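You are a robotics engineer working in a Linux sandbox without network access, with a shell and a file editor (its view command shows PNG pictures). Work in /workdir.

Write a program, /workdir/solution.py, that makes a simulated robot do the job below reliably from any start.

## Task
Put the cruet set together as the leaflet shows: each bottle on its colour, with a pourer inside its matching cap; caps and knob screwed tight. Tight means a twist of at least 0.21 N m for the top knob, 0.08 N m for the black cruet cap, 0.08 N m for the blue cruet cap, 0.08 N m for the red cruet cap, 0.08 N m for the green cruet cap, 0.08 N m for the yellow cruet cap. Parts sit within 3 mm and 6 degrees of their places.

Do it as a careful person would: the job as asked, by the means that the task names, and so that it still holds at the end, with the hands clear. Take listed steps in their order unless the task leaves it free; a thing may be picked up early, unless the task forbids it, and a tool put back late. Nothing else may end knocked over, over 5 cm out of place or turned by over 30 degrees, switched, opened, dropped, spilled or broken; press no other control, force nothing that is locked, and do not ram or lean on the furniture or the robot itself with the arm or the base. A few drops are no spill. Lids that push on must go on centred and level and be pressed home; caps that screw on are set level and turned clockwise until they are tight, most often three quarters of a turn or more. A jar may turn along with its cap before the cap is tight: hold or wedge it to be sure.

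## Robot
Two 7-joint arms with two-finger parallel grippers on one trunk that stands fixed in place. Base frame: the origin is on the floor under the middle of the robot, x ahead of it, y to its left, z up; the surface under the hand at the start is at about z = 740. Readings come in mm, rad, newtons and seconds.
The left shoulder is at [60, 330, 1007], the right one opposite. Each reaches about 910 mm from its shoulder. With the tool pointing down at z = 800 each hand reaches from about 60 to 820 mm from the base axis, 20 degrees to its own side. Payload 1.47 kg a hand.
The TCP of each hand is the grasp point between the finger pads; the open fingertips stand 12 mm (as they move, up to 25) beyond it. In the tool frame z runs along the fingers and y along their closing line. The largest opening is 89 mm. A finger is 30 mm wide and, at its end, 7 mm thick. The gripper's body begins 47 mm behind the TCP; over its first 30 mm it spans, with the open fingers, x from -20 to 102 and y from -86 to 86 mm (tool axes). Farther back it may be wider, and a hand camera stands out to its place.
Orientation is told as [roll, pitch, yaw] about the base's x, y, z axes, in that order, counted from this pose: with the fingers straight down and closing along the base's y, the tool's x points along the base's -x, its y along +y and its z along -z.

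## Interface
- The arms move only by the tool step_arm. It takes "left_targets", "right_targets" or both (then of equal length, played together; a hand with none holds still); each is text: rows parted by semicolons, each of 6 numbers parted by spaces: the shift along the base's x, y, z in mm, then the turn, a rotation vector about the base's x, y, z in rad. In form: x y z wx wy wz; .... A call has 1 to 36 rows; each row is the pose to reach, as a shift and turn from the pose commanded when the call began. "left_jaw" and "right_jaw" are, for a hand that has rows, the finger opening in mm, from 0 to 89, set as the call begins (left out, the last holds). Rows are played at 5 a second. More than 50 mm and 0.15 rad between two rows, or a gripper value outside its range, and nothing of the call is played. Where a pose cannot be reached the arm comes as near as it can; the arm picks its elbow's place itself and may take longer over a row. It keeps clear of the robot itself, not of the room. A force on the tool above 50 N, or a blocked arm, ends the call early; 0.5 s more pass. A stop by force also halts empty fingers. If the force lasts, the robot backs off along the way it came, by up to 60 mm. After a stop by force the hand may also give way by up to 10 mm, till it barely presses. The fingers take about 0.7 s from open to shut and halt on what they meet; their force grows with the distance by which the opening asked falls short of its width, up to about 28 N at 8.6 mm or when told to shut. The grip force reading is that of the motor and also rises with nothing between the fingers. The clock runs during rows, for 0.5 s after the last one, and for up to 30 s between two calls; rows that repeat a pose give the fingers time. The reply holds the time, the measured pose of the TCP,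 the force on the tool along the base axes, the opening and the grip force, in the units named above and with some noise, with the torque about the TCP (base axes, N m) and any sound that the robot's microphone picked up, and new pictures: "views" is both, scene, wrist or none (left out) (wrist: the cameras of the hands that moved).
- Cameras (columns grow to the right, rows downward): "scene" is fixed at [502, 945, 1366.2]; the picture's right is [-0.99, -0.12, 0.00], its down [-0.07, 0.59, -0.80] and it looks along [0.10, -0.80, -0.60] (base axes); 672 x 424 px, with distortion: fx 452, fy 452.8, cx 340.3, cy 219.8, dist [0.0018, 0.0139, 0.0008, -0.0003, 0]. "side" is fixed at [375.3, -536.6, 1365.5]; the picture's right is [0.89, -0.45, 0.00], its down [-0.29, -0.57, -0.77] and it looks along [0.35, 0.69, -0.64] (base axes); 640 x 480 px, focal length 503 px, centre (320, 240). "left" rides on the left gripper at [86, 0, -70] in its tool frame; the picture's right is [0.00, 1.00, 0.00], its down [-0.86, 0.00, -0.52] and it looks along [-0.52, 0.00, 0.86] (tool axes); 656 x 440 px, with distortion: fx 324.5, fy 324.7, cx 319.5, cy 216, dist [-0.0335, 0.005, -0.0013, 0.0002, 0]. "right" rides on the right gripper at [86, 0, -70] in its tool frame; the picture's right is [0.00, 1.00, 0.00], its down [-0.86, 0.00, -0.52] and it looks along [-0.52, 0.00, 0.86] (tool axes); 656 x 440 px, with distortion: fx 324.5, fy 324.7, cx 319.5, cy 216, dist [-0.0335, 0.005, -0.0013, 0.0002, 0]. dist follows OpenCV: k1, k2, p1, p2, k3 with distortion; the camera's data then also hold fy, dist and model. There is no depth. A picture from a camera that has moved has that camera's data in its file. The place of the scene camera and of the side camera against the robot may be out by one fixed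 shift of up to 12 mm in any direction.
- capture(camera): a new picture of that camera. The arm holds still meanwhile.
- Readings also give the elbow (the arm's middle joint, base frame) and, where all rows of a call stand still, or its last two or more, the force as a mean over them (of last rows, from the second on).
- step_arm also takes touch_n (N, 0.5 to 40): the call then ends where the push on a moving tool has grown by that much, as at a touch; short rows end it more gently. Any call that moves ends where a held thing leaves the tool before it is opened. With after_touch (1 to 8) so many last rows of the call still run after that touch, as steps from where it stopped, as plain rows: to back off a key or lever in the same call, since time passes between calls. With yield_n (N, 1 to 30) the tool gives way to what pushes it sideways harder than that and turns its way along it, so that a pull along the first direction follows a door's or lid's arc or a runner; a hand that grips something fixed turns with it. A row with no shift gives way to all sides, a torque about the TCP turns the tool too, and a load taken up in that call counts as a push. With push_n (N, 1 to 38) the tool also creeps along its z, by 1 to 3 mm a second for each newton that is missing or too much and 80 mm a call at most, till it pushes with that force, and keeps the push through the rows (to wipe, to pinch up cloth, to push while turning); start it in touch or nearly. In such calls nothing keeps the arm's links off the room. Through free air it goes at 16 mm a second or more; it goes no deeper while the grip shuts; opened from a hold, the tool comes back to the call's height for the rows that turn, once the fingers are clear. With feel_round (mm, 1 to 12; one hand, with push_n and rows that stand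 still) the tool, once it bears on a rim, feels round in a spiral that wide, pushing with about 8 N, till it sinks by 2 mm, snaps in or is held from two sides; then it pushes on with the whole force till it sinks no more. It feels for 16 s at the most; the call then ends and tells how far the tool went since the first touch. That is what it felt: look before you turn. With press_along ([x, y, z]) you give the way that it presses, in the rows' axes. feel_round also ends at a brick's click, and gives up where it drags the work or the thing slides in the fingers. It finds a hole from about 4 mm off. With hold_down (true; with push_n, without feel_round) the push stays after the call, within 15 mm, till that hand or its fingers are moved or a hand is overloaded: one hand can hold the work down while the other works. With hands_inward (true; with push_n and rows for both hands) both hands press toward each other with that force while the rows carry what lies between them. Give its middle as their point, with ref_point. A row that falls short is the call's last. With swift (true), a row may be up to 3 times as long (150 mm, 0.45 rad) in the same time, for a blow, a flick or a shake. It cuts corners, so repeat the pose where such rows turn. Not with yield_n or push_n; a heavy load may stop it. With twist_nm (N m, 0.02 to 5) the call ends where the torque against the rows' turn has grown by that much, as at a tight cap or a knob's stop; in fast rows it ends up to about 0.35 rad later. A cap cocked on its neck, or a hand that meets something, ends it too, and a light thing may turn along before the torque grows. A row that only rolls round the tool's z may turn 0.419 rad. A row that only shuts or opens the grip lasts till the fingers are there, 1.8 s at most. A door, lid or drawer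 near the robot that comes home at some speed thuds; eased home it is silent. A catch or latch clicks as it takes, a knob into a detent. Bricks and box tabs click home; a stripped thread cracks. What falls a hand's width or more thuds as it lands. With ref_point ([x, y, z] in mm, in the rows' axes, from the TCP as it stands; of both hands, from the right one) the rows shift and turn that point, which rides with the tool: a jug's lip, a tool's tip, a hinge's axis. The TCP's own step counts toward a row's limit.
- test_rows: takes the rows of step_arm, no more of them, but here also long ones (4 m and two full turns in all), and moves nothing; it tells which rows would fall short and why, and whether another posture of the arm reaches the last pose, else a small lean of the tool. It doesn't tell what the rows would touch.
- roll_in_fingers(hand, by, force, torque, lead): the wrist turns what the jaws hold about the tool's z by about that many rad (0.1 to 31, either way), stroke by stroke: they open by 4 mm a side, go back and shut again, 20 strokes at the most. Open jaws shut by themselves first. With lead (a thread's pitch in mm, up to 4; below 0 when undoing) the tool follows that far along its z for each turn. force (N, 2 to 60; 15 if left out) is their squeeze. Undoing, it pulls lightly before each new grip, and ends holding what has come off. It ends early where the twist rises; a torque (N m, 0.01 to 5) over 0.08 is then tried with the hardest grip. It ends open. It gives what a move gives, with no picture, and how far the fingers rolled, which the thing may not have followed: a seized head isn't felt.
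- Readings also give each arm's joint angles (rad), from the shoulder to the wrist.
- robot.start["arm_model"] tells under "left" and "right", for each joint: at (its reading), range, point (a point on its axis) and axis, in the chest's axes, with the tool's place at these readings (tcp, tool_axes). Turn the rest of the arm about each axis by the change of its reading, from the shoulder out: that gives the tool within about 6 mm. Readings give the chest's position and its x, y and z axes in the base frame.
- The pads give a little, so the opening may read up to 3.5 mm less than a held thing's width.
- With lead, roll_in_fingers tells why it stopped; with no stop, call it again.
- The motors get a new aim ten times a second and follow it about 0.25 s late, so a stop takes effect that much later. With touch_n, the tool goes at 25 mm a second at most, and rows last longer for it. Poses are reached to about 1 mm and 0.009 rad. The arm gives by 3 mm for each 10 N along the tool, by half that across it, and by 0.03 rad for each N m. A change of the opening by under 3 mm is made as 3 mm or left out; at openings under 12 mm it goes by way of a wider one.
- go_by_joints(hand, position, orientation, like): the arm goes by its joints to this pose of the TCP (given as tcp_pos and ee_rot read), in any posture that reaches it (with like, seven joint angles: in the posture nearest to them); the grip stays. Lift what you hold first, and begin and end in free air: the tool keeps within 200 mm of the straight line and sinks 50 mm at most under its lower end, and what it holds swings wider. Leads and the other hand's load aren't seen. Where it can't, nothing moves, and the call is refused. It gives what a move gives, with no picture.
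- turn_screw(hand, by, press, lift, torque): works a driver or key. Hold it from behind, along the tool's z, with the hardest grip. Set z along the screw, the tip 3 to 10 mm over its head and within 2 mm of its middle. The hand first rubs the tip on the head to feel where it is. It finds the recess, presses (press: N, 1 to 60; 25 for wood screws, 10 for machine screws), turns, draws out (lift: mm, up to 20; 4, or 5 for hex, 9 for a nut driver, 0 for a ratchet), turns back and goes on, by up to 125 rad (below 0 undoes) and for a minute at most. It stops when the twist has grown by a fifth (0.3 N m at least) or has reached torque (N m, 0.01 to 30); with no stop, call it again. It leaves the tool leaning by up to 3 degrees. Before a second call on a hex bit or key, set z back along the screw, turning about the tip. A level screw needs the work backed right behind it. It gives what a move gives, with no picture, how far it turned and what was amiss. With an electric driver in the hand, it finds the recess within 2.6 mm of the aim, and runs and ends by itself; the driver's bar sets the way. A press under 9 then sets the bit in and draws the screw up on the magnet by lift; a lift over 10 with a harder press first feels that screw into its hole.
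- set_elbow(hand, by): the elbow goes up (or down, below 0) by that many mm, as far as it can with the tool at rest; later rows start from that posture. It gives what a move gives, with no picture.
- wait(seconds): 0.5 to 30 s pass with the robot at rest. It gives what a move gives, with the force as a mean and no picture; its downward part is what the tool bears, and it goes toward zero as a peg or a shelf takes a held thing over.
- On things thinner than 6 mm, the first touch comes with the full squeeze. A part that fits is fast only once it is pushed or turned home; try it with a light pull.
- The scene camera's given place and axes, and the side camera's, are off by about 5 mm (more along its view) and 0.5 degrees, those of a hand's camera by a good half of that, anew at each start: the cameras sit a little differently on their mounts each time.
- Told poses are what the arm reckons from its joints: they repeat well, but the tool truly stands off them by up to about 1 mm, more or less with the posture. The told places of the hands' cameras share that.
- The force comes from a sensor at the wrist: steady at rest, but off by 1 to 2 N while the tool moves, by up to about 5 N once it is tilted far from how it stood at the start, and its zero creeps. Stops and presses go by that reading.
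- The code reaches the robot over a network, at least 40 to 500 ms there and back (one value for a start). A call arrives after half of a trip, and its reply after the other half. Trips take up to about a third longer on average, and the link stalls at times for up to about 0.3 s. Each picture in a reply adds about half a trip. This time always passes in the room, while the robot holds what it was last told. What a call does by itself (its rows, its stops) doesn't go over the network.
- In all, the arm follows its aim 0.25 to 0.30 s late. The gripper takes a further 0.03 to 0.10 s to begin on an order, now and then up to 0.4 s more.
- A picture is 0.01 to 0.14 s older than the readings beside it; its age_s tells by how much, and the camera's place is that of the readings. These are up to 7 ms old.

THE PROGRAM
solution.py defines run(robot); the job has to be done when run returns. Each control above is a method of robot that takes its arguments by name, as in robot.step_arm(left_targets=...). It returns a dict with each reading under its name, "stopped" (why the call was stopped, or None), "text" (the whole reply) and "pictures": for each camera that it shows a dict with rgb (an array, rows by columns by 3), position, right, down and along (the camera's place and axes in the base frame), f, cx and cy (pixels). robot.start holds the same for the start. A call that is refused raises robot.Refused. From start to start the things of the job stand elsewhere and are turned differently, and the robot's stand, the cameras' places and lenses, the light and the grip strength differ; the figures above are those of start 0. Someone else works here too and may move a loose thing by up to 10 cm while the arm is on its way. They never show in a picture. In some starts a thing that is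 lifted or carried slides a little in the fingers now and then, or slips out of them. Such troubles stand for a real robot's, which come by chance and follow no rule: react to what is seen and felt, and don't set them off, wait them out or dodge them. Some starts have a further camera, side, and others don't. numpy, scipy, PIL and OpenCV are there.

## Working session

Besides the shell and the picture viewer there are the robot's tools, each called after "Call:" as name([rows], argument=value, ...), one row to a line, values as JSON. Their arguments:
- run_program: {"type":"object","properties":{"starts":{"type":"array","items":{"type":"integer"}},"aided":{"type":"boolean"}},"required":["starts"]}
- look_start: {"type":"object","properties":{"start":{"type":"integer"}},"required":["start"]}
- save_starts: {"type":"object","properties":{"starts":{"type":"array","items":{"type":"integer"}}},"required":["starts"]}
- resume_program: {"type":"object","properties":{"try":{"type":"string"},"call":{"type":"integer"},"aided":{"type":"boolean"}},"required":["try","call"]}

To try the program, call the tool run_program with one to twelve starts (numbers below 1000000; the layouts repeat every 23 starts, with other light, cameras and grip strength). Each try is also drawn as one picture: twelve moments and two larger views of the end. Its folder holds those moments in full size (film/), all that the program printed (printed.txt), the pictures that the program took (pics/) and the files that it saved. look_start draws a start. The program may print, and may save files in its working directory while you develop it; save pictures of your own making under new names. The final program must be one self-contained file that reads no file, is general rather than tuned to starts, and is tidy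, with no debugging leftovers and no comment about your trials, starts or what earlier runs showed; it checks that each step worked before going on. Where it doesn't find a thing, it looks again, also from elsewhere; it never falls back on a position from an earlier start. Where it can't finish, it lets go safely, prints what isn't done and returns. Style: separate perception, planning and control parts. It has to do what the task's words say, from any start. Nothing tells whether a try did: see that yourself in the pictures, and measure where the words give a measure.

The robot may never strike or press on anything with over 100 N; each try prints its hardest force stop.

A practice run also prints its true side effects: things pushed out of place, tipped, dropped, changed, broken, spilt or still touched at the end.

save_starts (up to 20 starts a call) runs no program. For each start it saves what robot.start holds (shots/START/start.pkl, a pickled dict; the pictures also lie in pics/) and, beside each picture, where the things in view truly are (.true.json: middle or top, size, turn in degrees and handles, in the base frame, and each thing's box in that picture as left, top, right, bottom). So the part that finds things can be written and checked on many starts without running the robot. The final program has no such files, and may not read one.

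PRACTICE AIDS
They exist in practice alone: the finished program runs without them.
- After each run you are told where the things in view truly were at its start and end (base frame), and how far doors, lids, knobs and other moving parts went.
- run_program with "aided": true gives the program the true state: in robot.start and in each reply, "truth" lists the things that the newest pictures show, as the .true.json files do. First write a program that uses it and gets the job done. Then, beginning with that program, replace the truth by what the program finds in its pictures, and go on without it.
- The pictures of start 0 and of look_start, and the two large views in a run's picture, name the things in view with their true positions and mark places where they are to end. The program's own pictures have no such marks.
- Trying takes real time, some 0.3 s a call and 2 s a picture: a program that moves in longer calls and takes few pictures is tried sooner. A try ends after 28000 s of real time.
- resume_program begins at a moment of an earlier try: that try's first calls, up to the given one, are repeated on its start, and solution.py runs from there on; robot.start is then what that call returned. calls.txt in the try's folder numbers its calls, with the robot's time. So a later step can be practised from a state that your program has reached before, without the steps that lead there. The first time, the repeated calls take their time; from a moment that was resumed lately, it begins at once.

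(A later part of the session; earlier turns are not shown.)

```bash
cd /workdir; sed -n 261,500p src/60_job.py; cat dev/tail.py dev/mk.sh dev/res.sh dev/faults.py
```

```text
        """Looks at the load and at its seat; returns the pose that puts the one in the other."""
        arm, bench = self.left, self.bench
        goal = seating(arm, arm.load, bench.on_stand(step), bench.relief())
        beside = goal.moved(-45 * goal.axes[:, 0] + (WAY_IN[step.shape][0] + 20) * UP)
        view = self.look_from(arm, arm.above(beside, arm.load, bench.relief()))
        self.see_load(view)
        seat = bench.on_stand(step)
        if step in BENEATH:
            below = BENEATH[step]
            neck = refine(bench.on_stand(below), [view], SLIDE, [arm.load.part, *bench.things(below)], (6, 4, 3, 2))
            LOG('NECK', (neck.origin - seat.origin)[:2], neck.score)
            if neck.score > 0.22 and apart(neck.origin, seat.origin) < 3:
                seat = replace(seat, origin=at_height(neck.origin, seat.origin[2]))
            elif not self.setbacks:
                raise Setback(f"the {below.name} does not show in its seat")
        return seating(arm, arm.load, seat, bench.relief())

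    def off_seat(self, step):
        """How far the load is from its seat."""
        return self.left.load.at(self.left.pose).origin - self.bench.on_stand(step).origin

    def insert(self, step):
        """Lowers the load into its seat. If it stops on a rim, it aims anew and then also feels round for the hole."""
        arm, (entry, inside, rest) = self.left, WAY_IN[step.shape]
        for attempt in range(3):
            goal = self.aim_at_seat(step).raised(rest)
            arm.travel(goal, self.bench.relief())
            if abs(lower(arm, goal, entry - rest + 7, 1.5)) > 2.5:
                self.see_load(arm.look())
            if attempt and inside < self.off_seat(step)[2] < entry + 4:
                arm.play([arm.aim] * 3, feel_round=4, push_n=6)
                lower(arm, arm.aim.raised(rest - self.off_seat(step)[2]), entry, 1.5)
                self.see_load(arm.look())
            off = self.off_seat(step)
            if (off[2] < inside and norm(off[:2]) < 5) or not withdraw(arm):
                return
        raise Setback(f"the {step.name} did not go in")

    def take_out(self, part):
        """Takes hold of a part that sits askew under the left hand."""
        arm, (station, width) = self.left, STANDING_GRIP[part.shape]
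        pose = grip_pose(part, station, width, arm.aim.axes)
        arm.grip(width + 30)
        lower(arm, pose.raised(4), 12, np.inf)
        arm.grip(0)
        if arm.opening > 5:
            arm.load = Grasp("left", part, arm.pose, arm.opening, width + 30)

    def check_seat(self, step):
        """Finds out and notes whether a part of the kit is in its seat. One that sits askew is taken out."""
        bench = self.bench
        self.use("left")
        if step.shape in LEAST_PRESENCE:
            there = seated = self.sees_on_rod(step)
        else:
            proud = self.feel_seat(step)
            there, seated = proud > -3.4, -1.5 < proud < (WAY_IN[step.shape][1] if step.shape in THREADS else 1.5)
        bench.fitted = [part for part in KIT if (seated if part is step else part in bench.fitted)]
        self.done.discard(("fit", None if seated else step))
        if there and not seated:
            self.take_out(bench.on_stand(step).raised(proud))
            raise Setback(f"the {step.name} sat askew")
        return seated

    def require(self, step):
        if not self.check_seat(step):
            raise Setback(f"the {step.name} is not in its seat")

    def fit(self, step):
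        arm = self.left
        LOG('==== FIT', step.name)
        if self.setbacks and self.check_seat(step):
            return
        if self.setbacks and step in BENEATH:
            self.require(BENEATH[step])
        self.fetch(step)
        self.insert(step)
        part = let_go(arm, 4)
        if step.shape in THREADS:
            begin = grip_pose(part, *STANDING_GRIP[step.shape], hand_axes(arm.outward(part.origin) + 2.3))
            Screwing(arm, step.shape, begin, 4.6).run_down(1 if step.shape is KNOB else 2.1, 0.06)
        self.require(step)

    def align_guard(self, step):
        """Turns the guard till its rings are right over the stand's."""
        arm, bench = self.use("left"), self.bench
        for _ in range(4):
            view = self.look_at_stand()
            seat = bench.on_stand(step)
            guard = find_guard_turn(seat, view, bench.things(step))
            error = wrap(guard.heading - seat.heading, SLOT_ANGLE)
            LOG('GUARD', '%.1f' % (error / DEG), brief(guard)); near(self.robot, guard); near(self.robot, bench.stand)
            if abs(error) < 1.2 * DEG:
                return
            pose = ring_grip(arm, guard, bench.relief(step))
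            arm.travel(pose, bench.relief(), RING_WIDTH + 10)
            approach(arm, pose)
            clasp(arm, RING_WIDTH)
            arm.play([pose.moved(turn=-UP * angle, about=seat.origin) for angle in np.linspace(0, error, 8)])
            arm.grip(RING_WIDTH + 10)
        raise Setback("the guard's rings are not over the stand's")

    def hold_stand(self):
        """Presses the stand down with the right hand."""
        bench = self.bench
        for _ in range(3):
            pose = pressing(self.right, bench.stand, bench.relief())
            if self.right.clearance(pose.raised(2), 0, bench.relief()) < 0:
                self.make_room(pose.to_base(-80 * UP))
        arm = self.use("right")
        arm.travel(pose, bench.relief(), 0)
        approach(arm, pose.raised(6))
        if not arm.glide(pose.raised(-6), 1, touch_n=3):
            raise Setback("the right hand missed the stand")
        arm.glide(arm.aim.raised(-4), 1)

    def check_tight(self, part, screwing, strokes):
        if not screwing.tighten(strokes):
            raise Setback(f"the {part.name} did not get tight")
        if abs(touch_top(self.left, part)) > 2:
            raise Setback(f"the {part.name} is not screwed home")

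    def tighten_knob(self, step):
        LOG('==== TIGHTEN knob')
        arm, bench = self.left, self.bench
        self.draw_up_stand()
        self.hold_stand()
        self.look_at_stand()
        knob = bench.on_stand(step)
        begin = grip_pose(knob.raised(4), *STANDING_GRIP[KNOB], hand_axes(arm.outward(knob.origin) + 2.3))
        arm.travel(begin, bench.relief(), 42)
        approach(arm, begin)
        screwing = Screwing(arm, KNOB, begin, 4.6)
        screwing.run_down(8, 0.09)
        self.check_tight(knob, screwing, 3)
        self.clear_hands()

    def turn_stand(self, angle):
        """Turns the stand clockwise by its knob, lifted just enough to be free of the table."""
        arm, bench = self.left, self.bench
        knob = bench.on_stand(KIT[3])
        begin = grip_pose(knob, *STANDING_GRIP[KNOB], hand_axes(arm.outward(knob.origin) + angle / 2))
        arm.travel(begin, bench.relief(), 42)
        approach(arm, begin)
        clasp(arm, STANDING_GRIP[KNOB][1])
        arm.glide(begin.raised(4.5), 2)
        arm.glide(begin.moved(4.5 * UP, -UP * angle), swing=0.1, twist_nm=0.2)
        arm.glide(Pose(begin.origin, arm.aim.axes), 2)
        arm.grip(42)
        bench.stand = bench.stand.moved(turn=UP * begin.turn_to(arm.pose))

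    def turn_needed(self, step):
        """How far the stand has to turn clockwise for a slot to face the right hand; a little past that will do."""
        heading = self.bench.stand.heading if self.bench.stand else 0.0
        return (heading + heading_of(-step.origin) - HOLD_HEADING + 0.2) % (2 * np.pi) - 0.2

    def present(self, step):
        """Turns the stand till a slot faces the right hand."""
        for _ in range(5):
            self.draw_up_stand()
            LOG('AHEAD', self.turn_needed(step))
            if self.turn_needed(step) < 0.2:
                return
            self.turn_stand(min(self.turn_needed(step), 3))
        raise Setback("the stand did not turn")

    def tighten_cap(self, step):
        LOG('==== TIGHTEN', step.name)
        left, right, bench = self.left, self.right, self.bench
        if self.setbacks:
            self.require(step)
        self.present(step)
        cap = bench.on_stand(step)
        hold = holding(replace(cap, origin=at_height(cap.origin, bench.stand.middle[2])))
        ready = hold.moved(-70 * level(HOLD_HEADING))
        if norm(right.pose.origin - ready.origin) > 30:
            self.use("right").travel(ready, bench.relief(), 60)
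        approach(right, ready)
        approach(right, hold)
        clasp(right, 41)
        axes = hand_axes(HOLD_HEADING)
        view = self.look_from(left, Pose(at_height(cap.origin, CRUISE) - axes @ [20, 0, 0], axes), 42)
        seen = refine(cap, [view], SLIDE, bench.things(step), (8, 6, 4, 3, 2))
        LOG('CAP', seen.origin - cap.origin, seen.score); near(self.robot, cap)
        begin = grip_pose(seen, *STANDING_GRIP[CAP], hand_axes(HOLD_HEADING + 45 * DEG))
        left.glide(replace(begin, origin=at_height(begin.origin, CRUISE)))
        approach(left, begin)
        self.check_tight(seen, Screwing(left, CAP, begin, 90 * DEG), 14)
        right.grip(60)
        right.glide(ready, 15)

    def tasks(self):
        """What is still to be done, in order: for each a verb, a part of the kit and the method."""
        short_sleeve, guard, long_sleeve, knob, *cruet_parts = KIT
        tasks = [("make ready for", short_sleeve, self.set_up_stand), ("fit", short_sleeve, self.fit),
                 ("fit", guard, self.fit), ("align", guard, self.align_guard), ("fit", long_sleeve, self.fit),
                 ("fit", knob, self.fit), ("tighten", knob, self.tighten_knob), ("check", guard, self.align_guard),
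                 *(("fit", step, self.fit) for step in cruet_parts),
                 *(("tighten", cap, self.tighten_cap) for cap in sorted(KIT[-5:], key=self.turn_needed))]
        return [task for task in tasks if task[:2] not in self.done]

    def get_bearings(self):
        if not self.finger_views:
            self.calibrate_cameras()
        if self.setbacks:
            self.clear_hands()
        if not self.survey() and not self.setbacks:
            self.survey()

    def run(self):
        """Does the tasks; after a setback it lets go, looks over the table and takes up what is left."""
        total = RESTORE(self)
        while self.tasks() and self.setbacks < self.SETBACKS_A_TASK and total < self.SETBACKS_IN_ALL:
            verb, step, method = self.tasks()[0]
            try:
                if self.setbacks or not self.bench.stand:
                    self.get_bearings()
                SAVE(self)
                method(step)
                self.done.add((verb, step))
                self.setbacks = 0
            except (Setback, self.robot.Refused) as setback:
                print(f"Setback on trying to {verb} the {step.name}: {setback}")
                self.setbacks, total = self.setbacks + 1, total + 1
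        for _ in range(3):
            with suppress(Setback, self.robot.Refused):
                self.clear_hands()
                break
        left_over = "; ".join(f"{verb} the {step.name}" for verb, step, _ in self.tasks())
        print(f"Not done: {left_over}." if left_over else "The cruet set is assembled.")


def run(robot):
    Assembler(robot).run()

# ---- dev tail ----
import pickle as _pk, time as _tm, builtins as _bi, traceback as _tb
np.set_printoptions(precision=1, suppress=True, linewidth=200)
_log = open('log.txt', 'w'); _ncall = [0]; _T = [0.0]; _TRUTH = {}; _nview = [0]
def LOG(*a): _log.write('[%d %.0f] ' % (_ncall[0], _T[0]) + ' '.join(map(str, a)) + '\n'); _log.flush()
def print(*a): LOG('PRINT', *a); _bi.print(*a)
def brief(p): return p and '%s(%.1f,%.1f,%.1f t%.0f h%.1f s%.2f)' % (p.name, *p.origin, p.tilt / DEG, p.heading / DEG, p.score)
class _Spy:
    def __init__(s, r): s.r = r; s.start = r.start; s.Refused = r.Refused; s.truth = None
    def __getattr__(s, n):
        f = getattr(s.r, n)
        def g(**k):
            try: l = f(**k)
            except s.r.Refused as e: _ncall[0] += 1; LOG('  REFUSED', n, e); raise
            _ncall[0] += 1; _T[0] = l.get('t', _T[0])
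            if n == 'capture': s.truth = l.get('truth'); return l
            extra = [x for x in l['text'].split('\n') if not x.startswith(('t:', 'left_', 'right_', 'chest')) and 'joints allow' not in x]
            extra = [x.split('; the commanded')[0].replace('the force on the tool changed by as much as was asked', 'TOUCH') for x in extra]
            for h in ('left', 'right'):
                if (h + '_targets' in k or k.get('hand') == h) and h + '_tcp_pos' in l:
                    o = ' '.join('%s=%.3g' % (a.split('_')[-1] if 'jaw' in a else a, b) for a, b in k.items() if isinstance(b, (int, float)))
                    LOG('  .', h[0], k.get(h + '_targets', '').count(';') + 1, o or '', l[h + '_tcp_pos'], l[h + '_ee_rot'], 'F', l[h + '_force'], 'T', l[h + '_wrist_torque'], 'w', l[h + '_width'], 'q', ' '.join('%.1f' % x for x in l[h + '_joint angles']), extra or '')
            if n == 'test_rows': LOG('  . test', l['text'][:300])
            return l
        return g
def truth(robot, cam='scene', show=()):
    T = {}
    for t in robot.capture(camera=cam).get('truth') or []:
        T.setdefault(t['name'], []).append(t)
        if any(k in t['name'] for k in show): LOG('   TRUTH', t['name'], t['centre'], t['yaw'], t['tilt'], t['foot_top_z'])
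    return T
def near(robot, part):
    key = {'bottle': 'banded', 'guard': 'ring guard', 'knob': 'knob'}.get(part.shape.name, part.shape.name)
    T = [t for t in getattr(robot, 'truth', None) or [] if key in t['name'] and part.colour in t['name']]
    for t in sorted(T, key=lambda t: norm(t['centre'] - part.middle))[:1]: LOG('   TRUTH', t['name'], t['centre'], t['yaw'], t['tilt'], t['foot_top_z'])
import io as _io, base64 as _b64
_IDS = {**{'s' + v.name: v for v in list(globals().values()) if isinstance(v, (Shape, Slab))}, **{'k%d' % i: p for i, p in enumerate(KIT)}}
class _P(_pk.Pickler):
    def persistent_id(s, o): return next((k for k, v in _IDS.items() if v is o), None) if isinstance(o, (Shape, Slab, Part)) else None
class _U(_pk.Unpickler):
    def persistent_load(s, k): return _IDS[k]
def _pack(v): return [_pack(x) for x in v] if isinstance(v, list) else ('PART', dict(vars(v))) if isinstance(v, Part) and v not in KIT else v
def _unpack(v): return [_unpack(x) for x in v] if isinstance(v, list) else Part(**v[1]) if isinstance(v, tuple) and v[0] == 'PART' else v
def SAVE(job):
    with open('state%d.pkl' % _ncall[0], 'wb') as f:
        _P(f).dump((job.done, _ncall[0], {k: _pack(v) for k, v in vars(job.bench).items()}, {h: vars(a.camera) for h, a in job.arms.items()}, []))
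def RESTORE(job):
    if '_STATE' not in globals(): return 0
    n, calls, b, cams, _ = _U(_io.BytesIO(_b64.b64decode(_STATE))).load(); _ncall[0] += calls
    vars(job.bench).update({k: _unpack(v) for k, v in b.items()})
    for h, c in cams.items(): vars(job.arms[h].camera).update(c)
    job.done = {t[:2] for t in job.tasks()[:-n]} if isinstance(n, int) else n
    return 0
_look = Arm.look
def _look2(s):
    v = _look(s); v.n = _nview[0]; _nview[0] += 1
    d = dict(v.picture); d['rgb'] = cv2.imencode('.png', d['rgb'])[1]
    d.update(hand=s.side, tcp=v.tcp, axes=v.tool_axes, width=v.opening, truth=getattr(s.robot, 'truth', None), call=_ncall[0], cam=dict(vars(s.camera)))
    with open('views.pkl', 'ab') as f: _pk.dump(d, f)
    LOG('  . view', v.n)
    return v
Arm.look = _look2
_run = run
def run(robot):
    t0 = _tm.process_time()
    robot = _Spy(robot)
    if '_STATE' in globals(): robot.start = robot.wait(seconds=0.5)
    try: _run(robot)
    except Exception: LOG(_tb.format_exc()[-1500:]); _bi.print(_tb.format_exc()[-150:])
    LOG('END cpu %.0f' % (_tm.process_time() - t0))
#!/bin/sh
# mk.sh [extra files] : builds solution.py with the dev tail
cd /workdir; cat src/*.py "$@" dev/tail.py > solution.py; python3 -m py_compile solution.py
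#!/bin/sh
# res.sh RUN CALL : builds solution.py to resume from that saved state
cd /workdir; echo "_STATE = '$(base64 -w0 runs/$1/state$2.pkl)'" > tmp/state.py; shift; shift; dev/mk.sh tmp/state.py "$@"

# ---- fault injection ----
_plan = {}
def _draw(job):
    r = np.random.default_rng(int(abs(job.left.pose.origin.sum() * 10 + job.right.pose.origin[0] * 1000)))
    for f, lo, hi, p in (('tilt', 4, 9, .4), ('rim', 9, 14, .4), ('rim', 14, 19, .35), ('cock', 14, 19, .3), ('drop', 0, 19, .7), ('err', 0, 4, .45), ('err', 4, 19, .45)):
        if r.random() < p: _plan[KIT[r.integers(lo, hi)]] = f
    job.strip = r.random() < .35; job.rng = r
    LOG('PLAN', [(KIT.index(s), f) for s, f in _plan.items()], job.strip)
_insert = Assembler.insert
def _insert2(s, step):
    arm, f, d = s.left, _plan.pop(step, None), level(s.rng.random() * 7)
    if f: LOG('FAULT', f, d)
    if f == 'drop':
        arm.glide(Pose(arm.above(Pose(arm.aim.origin, hand_axes(arm.outward(arm.aim.origin), .6)), arm.load, s.bench.relief()).origin, arm.aim.axes))
        arm.glide(Pose(arm.aim.origin, hand_axes(arm.outward(arm.aim.origin), .6)))
        arm.load = None; arm.grip(70); raise Setback('dropped')
    if f == 'err': arm.load = replace(arm.load, part=arm.load.part.moved((3.5 if step.shape in (BOTTLE, CAP) else 2.2) * d))
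    _insert(s, step)
    seat = s.bench.on_stand(step)
    if f == 'tilt':
        arm.glide(arm.aim.raised(9), 3); arm.glide(arm.aim.moved(turn=6.5 * DEG * d, about=seat.along(38)), 2)
    if f == 'rim':
        arm.glide(arm.aim.raised(11.5), 3); arm.glide(arm.aim.moved((2.5 if step.shape is POURER else 3.2) * d), 2)
    if f == 'cock':
        arm.glide(arm.aim.raised(3), 3); foot = arm.load.at(arm.aim).origin
        arm.glide(arm.aim.moved(turn=9 * DEG * d, about=foot), 2); lower(arm, arm.aim.raised(-3), 20, 99); arm.glide(arm.aim.raised(-2.5))
        p = arm.load.at(arm.aim); arm.play([arm.aim.moved(-UP * .4 * a, -p.axis * a, p.origin) for a in np.arange(.1, 2.2, .1)], twist_nm=.08)
Assembler.insert = _insert2
def run(robot):
    job = Assembler(robot); _draw(job); job.run()
    if job.strip and not job.tasks():
        LOG('FAULT strip')
        for t in (.22, .33, .5):
            THREADS[CAP] = (2.7, t * .7, t)
            try: job.tighten_cap(min(KIT[-5:], key=job.turn_needed))
            except Setback as e: LOG('PRINT x:', e); break
        job.clear_hands()
        THREADS[KNOB] = (1.25, .5, .75); job.tighten_knob(KIT[3])
```

```bash
cd /workdir; cat dev/lg.py dev/sm.py dev/ed.py; python3 dev/lg.py 023_start53 1060 1100 q | cut -c1-330
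```

```text
#!/usr/bin/env python3
# lg.py RUN first last [q] : log lines of these calls
import sys,re,glob
a,b=int(sys.argv[2]),int(sys.argv[3])
for l in open(glob.glob(f'/workdir/runs/{sys.argv[1]}/log.txt')[0]):
    m=re.match(r'\[(\d+) ',l)
    if m and a<=int(m.group(1))<=b:
        l=re.sub(r'^\[(\d+) \d+\] +\.? ?',r'\1 ',l.rstrip()).replace(', ',' ')
        if len(sys.argv)<5: l=re.sub(r' q( -?\d\.\d){7}','',l); l=re.sub(r'\] \[\S+ \S+ (\S+)\] F',r'] y\1 F',l)
        print(l.replace('stopped in ','').replace(' (left hand)','').replace(' (right hand)','')[:230])
#!/usr/bin/env python3
# sm.py RUN [from] : one line per step
import sys,re,glob
for f in sorted(glob.glob(f'/workdir/runs/{sys.argv[1]}/log.txt')):
    a=int(sys.argv[2]) if len(sys.argv)>2 else 0; out='\n'+f.split('/')[-2]; last=''
    for l in open(f):
        m=re.match(r'\[(\d+) \d+\] +(\S+) ?(.*)',l)
        if not m: out+='\n'+l.rstrip()[:150]; continue
        n,k,r=int(m[1]),m[2],m[3]
        if n<a: continue
        nums=lambda s:[float(x) for x in re.findall(r'-?\d+\.?\d*(?:e[-+]\d+)?',s)]
        if k=='====': out+=f' |{n} '+r.replace('FIT ','').replace('TIGHTEN ','T').replace(' sleeve','').replace(' bottle','B').replace(' cap','C').replace('pourer','P')
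        elif k=='INSPECT':
            x,y=(nums(s) for s in r.split('->'))
            d=y and ((x[0]-y[0])**2+(x[1]-y[1])**2)**.5
            out+=' I(none)' if not y else ' I(%.0f t%d %.2f)'%(d,y[3],y[5]) if d>3 or y[3]>3 or y[5]<.42 else ''
        elif k=='GRASP': out+='' if 'final' in r else ' '+r[0].upper()
        elif k=='INHAND': x=nums(r); out+=' H%.0f'%x[0] if abs(x[0])>.1 else ' h'
        elif k=='NECK': x=nums(r); out+=' N(%.1f %.1f %.2f)'%tuple(x) if x[2]<.45 or x[0]**2+x[1]**2>4 else ''
        elif k=='CHECK': x=nums(r); out+=' C(%.1f %.1f %.1f %.2f)'%tuple(x) if x[3]<.33 or x[0]**2+x[1]**2+x[2]**2>7 else ''
        elif k=='FAULT': out+=' *%s*'%r.split()[0]
        elif k=='GUARD': out+=' G'+r.split()[0]
        elif k in('BORNE','PROUD','AHEAD'): out+=' %s%.2f'%(k[0],nums(r)[0]) if k!='PROUD' or abs(nums(r)[0])>.8 else ''
        elif k=='.' and ' by=' in r: out+=' e'
        elif k=='PRINT': out+=f' !!{n} '+r.split(': ',1)[-1].replace('the ','')[:70]
        elif k=='SURVEY': out+=' S%d/%d'%tuple(nums(r)[7:5:-1])
        elif k=='REFUSED': out+=f' REFUSED{n}'
        elif k=='.' and 'feel_round' in r: out+=f' FEEL{n}'
        elif k=='.' and 'heard' in r: out+=f' {n}'+re.search('heard[^\']*',r)[0][6:]
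        elif k=='.' and 'fall short' in r: out+=' x'
        elif k=='END': out+=' END '+l[1:l.index(']')]+' '+r
    print(re.sub(r' \|\d+ \w+( [LR])?(?= \|)','',re.sub(r'(\|\d+ (?:short|guard)[^|]*?) h h',r'\1 h',out).replace(' h |',' |')))
def sub(p,a,b):
    p='/workdir/'+p; s=open(p).read(); assert s.count(a)==1,(p,s.count(a),a); open(p,'w').write(s.replace(a,b))
def between(p,a,b,new):
    p='/workdir/'+p; s=open(p).read(); i=s.index(a); j=s.index(b,i+1) if b else len(s); open(p,'w').write(s[:i]+new+s[j:])
1060 l 14  [345.1 215.0 888.9] [0.002 0.002 -1.22] F [-0.3 0.3 -1.0] T [-0.04 -0.04 0.0] w 38.0 q 0.6 -0.5 -0.2 2.7 -0.1 0.9 2.4
1061 l 1 jaw=0 [345.3 215.0 889.2] [0.002 0.0 -1.222] F [-0.2 0.3 -0.7] T [-0.04 -0.03 0.0] w 30.8 q 0.6 -0.5 -0.2 2.7 -0.1 0.9 2.4
1062 l 1  [345.7 215.1 889.3] [0.0 0.002 -1.222] F [-1.0 0.9 2.9] T [-0.07 0.09 -0.01] w 30.8 q 0.6 -0.5 -0.2 2.7 -0.1 0.9 2.4
1063 l 19 twist_nm=0.06 [346.3 215.0 888.1] [0.0 0.005 3.115] F [-0.9 -0.2 -0.5] T [-0.05 -0.03 -0.01] w 30.8 q 1.0 -0.5 -0.6 2.7 -0.4 0.9 0.7 ['row 10: the torque grew by the amount asked']
1064 l 1 jaw=38 [344.6 215.7 888.3] [0.0 0.004 3.114] F [-0.2 0.2 -1.0] T [-0.03 -0.03 0.0] w 37.6 q 1.0 -0.6 -0.6 2.7 -0.4 0.9 0.7
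1065 l 1  [344.6 216.1 907.9] [0.002 0.005 3.115] F [-0.6 0.1 -0.9] T [-0.02 -0.09 0.0] w 37.6 q 1.0 -0.6 -0.6 2.7 -0.4 1.0 0.7
1066 l 4 jaw=89 [310.7 224.0 945.4] [0.002 0.0 2.907] F [0.1 0.4 -0.5] T [-0.07 0.02 0.0] w 88.8 q 1.0 -0.8 -0.5 2.7 -0.4 1.2 0.5
1067 view 179
1067 STAND stand(400.7,202.6,740.0 t0 h-121.9 s0.59) stand(400.7,202.7,740.0 t0 h-121.2 s0.69)
1068 l 6  [344.3 215.8 945.4] [0.002 0.0 2.907] F [-0.2 0.4 -1.1] T [-0.07 -0.03 0.0] w 88.8 q 1.0 -0.7 -0.6 2.6 -0.4 1.1 0.5
1069 l 1 jaw=0 [344.2 215.8 945.3] [0.002 0.0 2.907] F [-0.4 0.4 -0.8] T [-0.06 -0.06 0.0] w 0.0 q 1.0 -0.7 -0.6 2.6 -0.4 1.1 0.5
1070 l 1 touch_n=4 [344.1 216.5 911.7] [0.002 0.0 2.907] F [-0.1 0.3 -0.7] T [-0.05 -0.02 0.01] w 0.0 q 1.0 -0.6 -0.6 2.7 -0.4 1.0 0.5
1071 l 15 touch_n=2.5 [344.6 216.3 900.5] [0.002 0.0 2.907] F [-0.4 0.3 -0.6] T [-0.06 -0.04 0.0] w 0.0 q 1.0 -0.6 -0.6 2.7 -0.4 1.0 0.5 ['row 11: TOUCH']
1072 l 1  [344.5 216.4 921.1] [0.002 0.001 2.907] F [-0.6 0.3 -0.7] T [-0.05 -0.08 0.0] w 0.0 q 1.0 -0.6 -0.6 2.6 -0.4 1.1 0.5
1072 PROUD 2.900001927598737
1072 ==== TIGHTEN red cap
1073 l 1  [344.0 216.1 934.7] [0.002 0.001 2.907] F [-0.5 0.1 -0.9] T [-0.02 -0.07 -0.01] w 0.0 q 1.0 -0.6 -0.6 2.6 -0.4 1.1 0.5
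1074 l 3 jaw=89 [367.6 215.4 944.9] [0.001 0.0 2.785] F [-0.2 0.4 -0.9] T [-0.07 -0.04 0.0] w 88.8 q 1.0 -0.6 -0.6 2.5 -0.4 1.1 0.3
1075 view 180
1075 STAND stand(400.9,202.6,740.0 t0 h-121.3 s0.66) stand(400.9,202.3,740.0 t0 h-121.1 s0.73)
1075 AHEAD 0.626153944395375
1076 l 4 jaw=42 [400.9 202.2 942.9] [0.002 -0.002 3.093] F [-0.2 0.4 -0.8] T [-0.06 -0.03 0.0] w 41.6 q 1.0 -0.4 -0.6 2.4 -0.3 1.1 0.5
1077 l 6 touch_n=4 [401.1 202.2 910.1] [0.002 -0.002 3.093] F [0.1 0.0 -0.5] T [-0.01 0.02 0.0] w 41.6 q 1.0 -0.4 -0.7 2.5 -0.3 0.9 0.5
1078 l 1 jaw=0 [401.1 202.4 910.1] [0.0 -0.002 3.093] F [-0.3 1.1 0.0] T [0.04 -0.05 0.0] w 32.0 q 1.0 -0.4 -0.7 2.5 -0.3 0.9 0.5
1079 l 4  [400.7 202.6 911.3] [0.0 -0.004 3.093] F [-0.4 0.3 -9.1] T [-0.05 -0.06 0.0] w 32.0 q 1.0 -0.4 -0.7 2.5 -0.3 1.0 0.5
1080 l 8 twist_nm=0.2 [400.6 202.5 912.3] [0.0 0.0 2.47] F [-0.5 0.2 -9.4] T [-0.03 -0.07 0.0] w 32.0 q 1.2 -0.4 -0.8 2.5 -0.3 1.0 -0.0
1081 l 4  [401.5 202.8 910.2] [0.004 0.002 2.472] F [-0.4 0.7 -2.4] T [-0.09 -0.03 0.04] w 32.0 q 1.2 -0.4 -0.8 2.5 -0.3 1.0 -0.0
1082 l 1 jaw=42 [401.5 202.8 910.3] [0.004 0.002 2.472] F [-0.4 0.1 -0.7] T [-0.01 -0.06 0.0] w 42.0 q 1.2 -0.4 -0.8 2.5 -0.3 1.0 -0.1
1083 l 2  [401.1 202.5 943.2] [0.002 0.003 2.472] F [0.0 0.0 -0.8] T [0.0 0.0 -0.01] w 42.0 q 1.1 -0.4 -0.7 2.4 -0.3 1.1 -0.0
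1084 l 4 jaw=89 [367.8 214.7 944.8] [0.0 0.001 2.786] F [0.0 0.1 -0.8] T [-0.02 0.0 0.0] w 88.8 q 1.0 -0.6 -0.6 2.5 -0.3 1.1 0.3
1085 view 181
1085 STAND stand(401.1,202.7,740.0 t0 h-156.7 s0.65) stand(401.1,202.8,740.0 t0 h-156.5 s0.69)
1085 AHEAD 0.008632527084148467
1086 l 14  [330.3 520.9 970.0] [0.003 0.0 -2.527] F [-0.5 0.3 -1.0] T [-0.05 -0.08 0.0] w 88.8 q 0.4 -0.8 -0.8 2.5 -0.6 1.3 0.5
1087 r 31 jaw=60 [413.4 61.2 944.1] [0.079 1.518 -1.407] F [-0.5 -1.9 0.8] T [-0.1 -0.05 -0.07] w 60.4 q 2.2 -1.8 -1.8 2.4 -0.9 0.2 -1.0
1088 r 9 touch_n=4 [414.0 61.0 818.0] [0.063 1.518 -1.424] F [-0.2 -1.9 1.4] T [-0.2 -0.04 -0.03] w 60.4 q 2.2 -1.9 -2.0 2.3 -0.6 0.2 -1.6
1089 r 7 touch_n=4 [413.7 92.7 817.5] [0.136 1.512 -1.356] F [-0.3 -2.1 1.1] T [-0.16 -0.05 -0.04] w 60.4 q 2.3 -1.9 -2.0 2.3 -0.6 0.1 -1.5 ['the right forearm leant on something up to 43 N' 'hardest press of base trunk or arm so 
1089 PRINT Setback on trying to tighten the red cap: the right hand met something
1090 r 30  [330.0 -520.4 969.7] [0.0 -0.002 2.529] F [-0.4 1.0 -0.1] T [-0.15 -0.08 0.04] w 60.4 q 0.3 -0.7 -0.8 2.5 -0.5 1.3 0.5 ['the right forearm leant on something up to 5 N' 'hardest press of base trunk or arm so far: 39 N' 
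1091 r 9 jaw=89 [412.3 -302.1 948.7] [0.001 0.625 -3.061] F [0.5 -1.1 0.7] T [0.12 0.08 0.13] w 88.8 q 0.5 -0.8 -0.5 3.0 -0.8 0.4 0.6 ['hardest press of base trunk or arm so far: 39 N' 'stops so far: 1']
1092 view 182
1093 r 9 jaw=89 [626.8 -301.5 949.5] [-0.002 0.574 -3.093] F [0.9 -0.4 0.4] T [0.06 0.12 0.08] w 88.8 q 1.1 0.1 -1.0 2.3 0.3 0.2 -0.2 ['hardest press of base trunk or arm so far: 39 N' 'stops so far: 1']
1094 view 183
1095 r 6 jaw=89 [627.5 -178.9 949.4] [-0.002 0.574 -2.883] F [0.4 -0.7 0.3] T [0.09 0.07 0.1] w 88.8 q 1.1 0.2 -0.8 2.2 0.4 0.3 -0.3 ['hardest press of base trunk or arm so far: 39 N' 'stops so far: 1']
1096 view 184
1097 r 6 jaw=89 [609.8 -55.6 949.6] [-0.001 0.576 -2.681] F [0.6 -0.9 0.6] T [0.1 0.1 0.12] w 88.8 q 1.1 0.2 -0.6 2.1 0.4 0.3 -0.3 ['hardest press of base trunk or arm so far: 39 N' 'stops so far: 1']
1098 view 185
1099 r 8 jaw=89 [417.3 -57.8 948.2] [0.003 0.63 -2.487] F [1.0 -0.4 0.5] T [0.02 0.14 0.13] w 88.8 q 1.0 -0.4 -0.5 2.7 -0.6 0.2 0.4 ['hardest press of base trunk or arm so far: 39 N' 'stops so far: 1']
1100 view 186
```

```bash
cd /workdir; for s in 46 48 49 54; do echo == $s; grep -n -A22 "==== TIGHTEN .* cap" runs/023_start$s/log.txt | grep " \. r " | head -12 | cut -c1-250; done
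```

```text
== 46
1202-[935 1969]   . r 22 jaw=60 [427.1, 80.3, 944.0] [-0.035, 1.513, -1.516] F [-0.1, -0.7, 0.1] T [-0.02, -0.05, 0.01] w 59.9 q 0.5 0.3 -0.1 2.3 1.9 1.4 -2.6 
1203-[936 1976]   . r 9 touch_n=4 [427.2, 80.1, 819.0] [-0.057, 1.512, -1.54] F [-0.2, -0.8, 0.4] T [-0.06, -0.06, -0.01] w 59.9 q 0.5 0.7 -0.1 2.2 1.9 1.5 -2.8 
1204-[937 1980]   . r 7 touch_n=4 [420.2, 149.9, 818.5] [-0.059, 1.511, -1.541] F [-0.4, -0.7, 0.2] T [-0.03, -0.05, -0.03] w 59.9 q 0.6 0.7 -0.0 2.1 2.0 1.3 -2.8 
1205-[938 1982]   . r 1 jaw=0 [420.2, 149.3, 818.5] [-0.061, 1.512, -1.543] F [-0.3, -0.2, 0.4] T [-0.08, -0.05, -0.04] w 41.4 q 0.6 0.7 -0.0 2.1 2.0 1.3 -2.8 
1246-[970 2037]   . r 5 touch_n=4 [422.5, 79.6, 818.2] [-0.131, 1.511, -1.614] F [-0.1, -0.4, 0.1] T [-0.02, -0.04, 0.01] w 59.9 q 0.5 0.7 -0.1 2.2 1.9 1.4 -2.8 
1247-[971 2041]   . r 7 touch_n=4 [415.9, 149.3, 818.6] [-0.132, 1.513, -1.616] F [-0.1, -0.2, 0.1] T [-0.03, -0.05, 0.02] w 59.9 q 0.6 0.7 0.0 2.1 2.0 1.3 -2.8 
1248-[972 2043]   . r 1 jaw=0 [416.2, 149.1, 818.7] [-0.132, 1.512, -1.618] F [-0.2, -0.3, 0.0] T [-0.01, -0.04, 0.01] w 42.2 q 0.6 0.7 0.0 2.1 2.0 1.3 -2.8 
1331-[1040 2205]   . r 3 touch_n=4 [423.8, 80.2, 818.7] [-0.061, 1.513, -1.547] F [-0.4, -0.3, 0.2] T [-0.05, -0.05, -0.03] w 59.9 q 0.5 0.7 -0.0 2.2 1.9 1.4 -2.8 
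1332-[1041 2209]   . r 7 touch_n=4 [417.3, 149.5, 818.2] [-0.066, 1.513, -1.552] F [-0.4, -0.3, 0.5] T [-0.08, -0.05, -0.03] w 59.9 q 0.6 0.7 0.0 2.1 2.0 1.3 -2.8 
1333-[1042 2211]   . r 1 jaw=0 [417.5, 149.5, 818.4] [-0.064, 1.513, -1.55] F [-0.5, -0.2, 0.4] T [-0.08, -0.05, -0.06] w 41.4 q 0.6 0.7 0.0 2.1 2.0 1.3 -2.8 
1372-[1073 2263]   . r 2 touch_n=4 [423.7, 81.2, 818.2] [-0.056, 1.513, -1.543] F [-0.3, -0.6, 0.3] T [-0.04, -0.06, -0.02] w 60.3 q 0.5 0.7 -0.0 2.2 1.9 1.4 -2.8 
1373-[1074 2268]   . r 7 touch_n=4 [416.9, 150.6, 818.1] [-0.066, 1.511, -1.553] F [-0.4, -0.5, 0.1] T [-0.02, -0.06, -0.03] w 60.3 q 0.5 0.7 0.0 2.1 2.0 1.3 -2.8 
== 48
1405-[1116 2578]   . r 23 jaw=60 [420.7, 102.2, 944.4] [0.067, 1.517, -1.417] F [-0.8, 1.4, 0.2] T [-0.05, 0.03, -0.11] w 60.1 q 0.7 0.3 -0.2 2.3 1.9 1.3 -2.6 
1406-[1117 2585]   . r 9 touch_n=4 [421.3, 102.1, 818.4] [0.049, 1.516, -1.434] F [-0.8, 1.5, -0.1] T [-0.01, 0.03, -0.1] w 60.1 q 0.6 0.7 -0.2 2.2 2.0 1.5 -2.8 
1407-[1118 2589]   . r 7 touch_n=4 [415.4, 172.2, 818.7] [0.052, 1.517, -1.431] F [-0.8, 1.4, 0.1] T [-0.03, 0.04, -0.1] w 60.1 q 0.7 0.7 -0.1 2.0 2.1 1.4 -2.8 
1408-[1119 2591]   . r 1 jaw=0 [415.3, 172.0, 818.7] [0.026, 1.515, -1.457] F [-1.3, 1.3, 0.2] T [-0.06, 0.07, -0.12] w 42.1 q 0.7 0.7 -0.1 2.0 2.1 1.4 -2.8 
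1447-[1150 2647]   . r 2 touch_n=4 [422.7, 102.0, 818.5] [-0.037, 1.517, -1.522] F [-0.8, 1.4, 0.1] T [-0.03, 0.04, -0.11] w 60.3 q 0.6 0.7 -0.1 2.1 2.0 1.5 -2.8 
1448-[1151 2652]   . r 7 touch_n=4 [416.2, 172.8, 818.5] [-0.04, 1.517, -1.525] F [-0.6, 1.2, 0.2] T [-0.04, 0.04, -0.08] w 60.3 q 0.7 0.7 -0.1 2.0 2.1 1.4 -2.8 
1449-[1152 2653]   . r 1 jaw=0 [416.3, 172.5, 818.5] [-0.037, 1.517, -1.523] F [-0.7, 1.0, 0.4] T [-0.07, 0.02, -0.1] w 41.6 q 0.7 0.7 -0.1 2.0 2.1 1.4 -2.8 
1490-[1185 2712]   . r 2 touch_n=4 [423.3, 103.3, 818.5] [-0.04, 1.517, -1.526] F [-1.0, 1.2, 0.1] T [-0.02, 0.03, -0.12] w 60.3 q 0.6 0.7 -0.1 2.1 2.0 1.5 -2.8 
1491-[1186 2716]   . r 7 touch_n=4 [417.8, 172.6, 818.3] [-0.042, 1.517, -1.529] F [-0.8, 1.1, 0.0] T [-0.01, 0.03, -0.11] w 60.3 q 0.7 0.7 -0.0 2.0 2.1 1.3 -2.8 
1492-[1187 2718]   . r 1 jaw=0 [417.9, 172.4, 818.3] [-0.037, 1.517, -1.522] F [-0.8, 1.2, 0.3] T [-0.05, 0.03, -0.09] w 41.1 q 0.7 0.7 -0.0 2.0 2.1 1.3 -2.8 
1532-[1219 2776]   . r 2 touch_n=4 [424.4, 102.8, 818.2] [-0.035, 1.517, -1.522] F [-0.3, 1.2, 0.6] T [-0.09, 0.04, -0.03] w 59.5 q 0.6 0.7 -0.1 2.1 2.0 1.4 -2.8 
1533-[1220 2780]   . r 7 touch_n=4 [417.4, 173.1, 818.5] [-0.033, 1.517, -1.52] F [-0.7, 1.1, 0.3] T [-0.05, 0.04, -0.08] w 59.5 q 0.7 0.7 -0.0 2.0 2.1 1.3 -2.8 
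== 49
1342-[1056 2214]   . r 23 jaw=60 [441.1, 84.2, 944.9] [-0.009, 1.517, -1.491] F [0.0, -0.9, 0.1] T [0.0, -0.02, 0.01] w 60.1 q 0.5 0.3 -0.0 2.2 1.8 1.3 -2.6 
1343-[1057 2221]   . r 9 touch_n=4 [441.7, 84.4, 818.2] [-0.012, 1.517, -1.495] F [-0.1, -0.8, 0.1] T [0.0, -0.03, -0.02] w 60.1 q 0.4 0.7 -0.0 2.1 1.9 1.4 -2.8 
1344-[1058 2225]   . r 7 touch_n=4 [435.3, 153.7, 818.5] [-0.012, 1.517, -1.494] F [-0.3, -0.9, 0.0] T [0.03, -0.02, -0.05] w 60.1 q 0.6 0.7 0.0 2.0 2.0 1.3 -2.8 
1345-[1059 2227]   . r 1 jaw=0 [435.5, 153.5, 818.6] [-0.014, 1.517, -1.497] F [-0.4, -1.1, 0.0] T [0.02, -0.01, -0.08] w 40.4 q 0.6 0.7 0.0 2.0 2.0 1.3 -2.8 
1385-[1091 2278]   . r 2 touch_n=4 [441.6, 83.6, 818.4] [-0.019, 1.515, -1.501] F [0.1, -0.8, 0.2] T [0.0, -0.02, 0.01] w 60.5 q 0.5 0.7 -0.0 2.1 1.9 1.4 -2.8 
1386-[1092 2283]   . r 7 touch_n=4 [436.1, 154.1, 818.2] [-0.019, 1.517, -1.501] F [-0.1, -1.0, 0.2] T [0.0, -0.03, -0.02] w 60.5 q 0.5 0.7 0.0 2.0 2.0 1.3 -2.8 
1387-[1093 2284]   . r 1 jaw=0 [436.0, 154.3, 818.2] [-0.012, 1.515, -1.493] F [-0.4, -0.6, 0.2] T [0.0, -0.04, -0.06] w 40.4 q 0.5 0.7 0.0 2.0 2.0 1.3 -2.8 
1426-[1124 2335]   . r 2 touch_n=4 [442.2, 84.4, 817.9] [-0.014, 1.515, -1.498] F [-0.1, -1.0, 0.3] T [-0.01, -0.02, -0.04] w 60.5 q 0.4 0.7 -0.0 2.1 1.9 1.4 -2.8 
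1427-[1125 2339]   . r 7 touch_n=4 [435.7, 154.3, 818.2] [-0.019, 1.515, -1.501] F [-0.2, -1.0, 0.1] T [0.01, -0.02, -0.03] w 60.5 q 0.5 0.7 0.1 2.0 2.0 1.3 -2.8 
1428-[1126 2341]   . r 1 jaw=0 [435.8, 154.4, 818.3] [-0.023, 1.515, -1.504] F [-0.1, -1.0, -0.1] T [0.05, -0.01, -0.05] w 41.2 q 0.5 0.7 0.1 2.0 2.0 1.3 -2.8 
1468-[1158 2392]   . r 2 touch_n=4 [442.1, 84.3, 817.8] [-0.019, 1.515, -1.501] F [-0.3, -0.8, 0.2] T [0.0, -0.03, -0.04] w 60.1 q 0.4 0.7 -0.0 2.1 1.9 1.4 -2.8 
1469-[1159 2396]   . r 7 touch_n=4 [436.3, 154.2, 818.4] [-0.019, 1.515, -1.501] F [0.0, -1.1, 0.1] T [0.01, -0.03, -0.01] w 60.1 q 0.5 0.7 0.1 2.0 2.0 1.3 -2.8 
== 54
1364-[1089 2289]   . r 31 jaw=60 [433.3, -41.4, 945.6] [0.114, 1.515, -1.37] F [0.9, 1.3, 1.9] T [-0.31, 0.03, 0.16] w 59.6 q 0.3 0.2 -0.2 2.4 1.6 1.6 -2.6 
1365-[1090 2295]   . r 9 touch_n=4 [432.6, -41.7, 818.4] [0.094, 1.515, -1.389] F [0.9, 1.4, 2.0] T [-0.31, 0.03, 0.16] w 59.6 q 0.3 0.6 -0.2 2.3 1.6 1.6 -2.9 
1366-[1091 2300]   . r 7 touch_n=4 [427.3, 28.2, 818.7] [0.105, 1.515, -1.379] F [0.9, 1.4, 2.1] T [-0.32, 0.03, 0.17] w 59.6 q 0.4 0.6 -0.1 2.2 1.8 1.5 -2.9 
1367-[1092 2301]   . r 1 jaw=0 [427.2, 28.4, 818.6] [0.108, 1.515, -1.375] F [0.8, 1.4, 2.0] T [-0.3, 0.02, 0.16] w 40.4 q 0.4 0.6 -0.1 2.2 1.8 1.5 -2.9 
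1406-[1123 2354]   . r 2 touch_n=4 [433.2, -41.7, 819.2] [0.038, 1.515, -1.445] F [0.7, 1.4, 2.1] T [-0.33, 0.02, 0.14] w 60.0 q 0.3 0.6 -0.2 2.3 1.6 1.6 -2.9 
1407-[1124 2358]   . r 7 touch_n=4 [426.4, 27.6, 818.6] [0.035, 1.515, -1.45] F [0.7, 1.4, 2.2] T [-0.33, 0.01, 0.13] w 60.0 q 0.4 0.6 -0.1 2.2 1.8 1.5 -2.9 
1408-[1125 2360]   . r 1 jaw=0 [426.7, 27.4, 818.8] [0.047, 1.515, -1.438] F [0.6, 1.2, 2.2] T [-0.33, 0.01, 0.13] w 41.6 q 0.4 0.6 -0.1 2.2 1.8 1.5 -2.9 
1447-[1156 2410]   . r 2 touch_n=4 [432.8, -42.3, 819.0] [0.044, 1.515, -1.44] F [0.8, 1.3, 1.8] T [-0.28, 0.04, 0.15] w 60.0 q 0.3 0.6 -0.2 2.3 1.6 1.6 -2.9 
1448-[1157 2414]   . r 7 touch_n=4 [427.5, 27.4, 818.4] [0.045, 1.515, -1.44] F [0.9, 1.3, 1.7] T [-0.27, 0.04, 0.16] w 60.0 q 0.4 0.6 -0.1 2.2 1.8 1.5 -2.9 
1449-[1158 2415]   . r 1 jaw=0 [427.4, 27.4, 818.4] [0.044, 1.515, -1.441] F [0.8, 1.2, 1.7] T [-0.27, 0.03, 0.16] w 41.2 q 0.4 0.6 -0.1 2.2 1.8 1.5 -2.9 
1489-[1190 2466]   . r 2 touch_n=4 [433.5, -43.6, 818.8] [0.037, 1.515, -1.447] F [0.7, 1.1, 2.0] T [-0.32, 0.03, 0.13] w 59.6 q 0.2 0.6 -0.1 2.3 1.6 1.6 -2.9 
1490-[1191 2470]   . r 7 touch_n=4 [427.0, 26.3, 818.9] [0.037, 1.515, -1.449] F [0.8, 1.0, 1.9] T [-0.3, 0.03, 0.14] w 59.6 q 0.3 0.6 -0.0 2.2 1.8 1.5 -2.9 
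```

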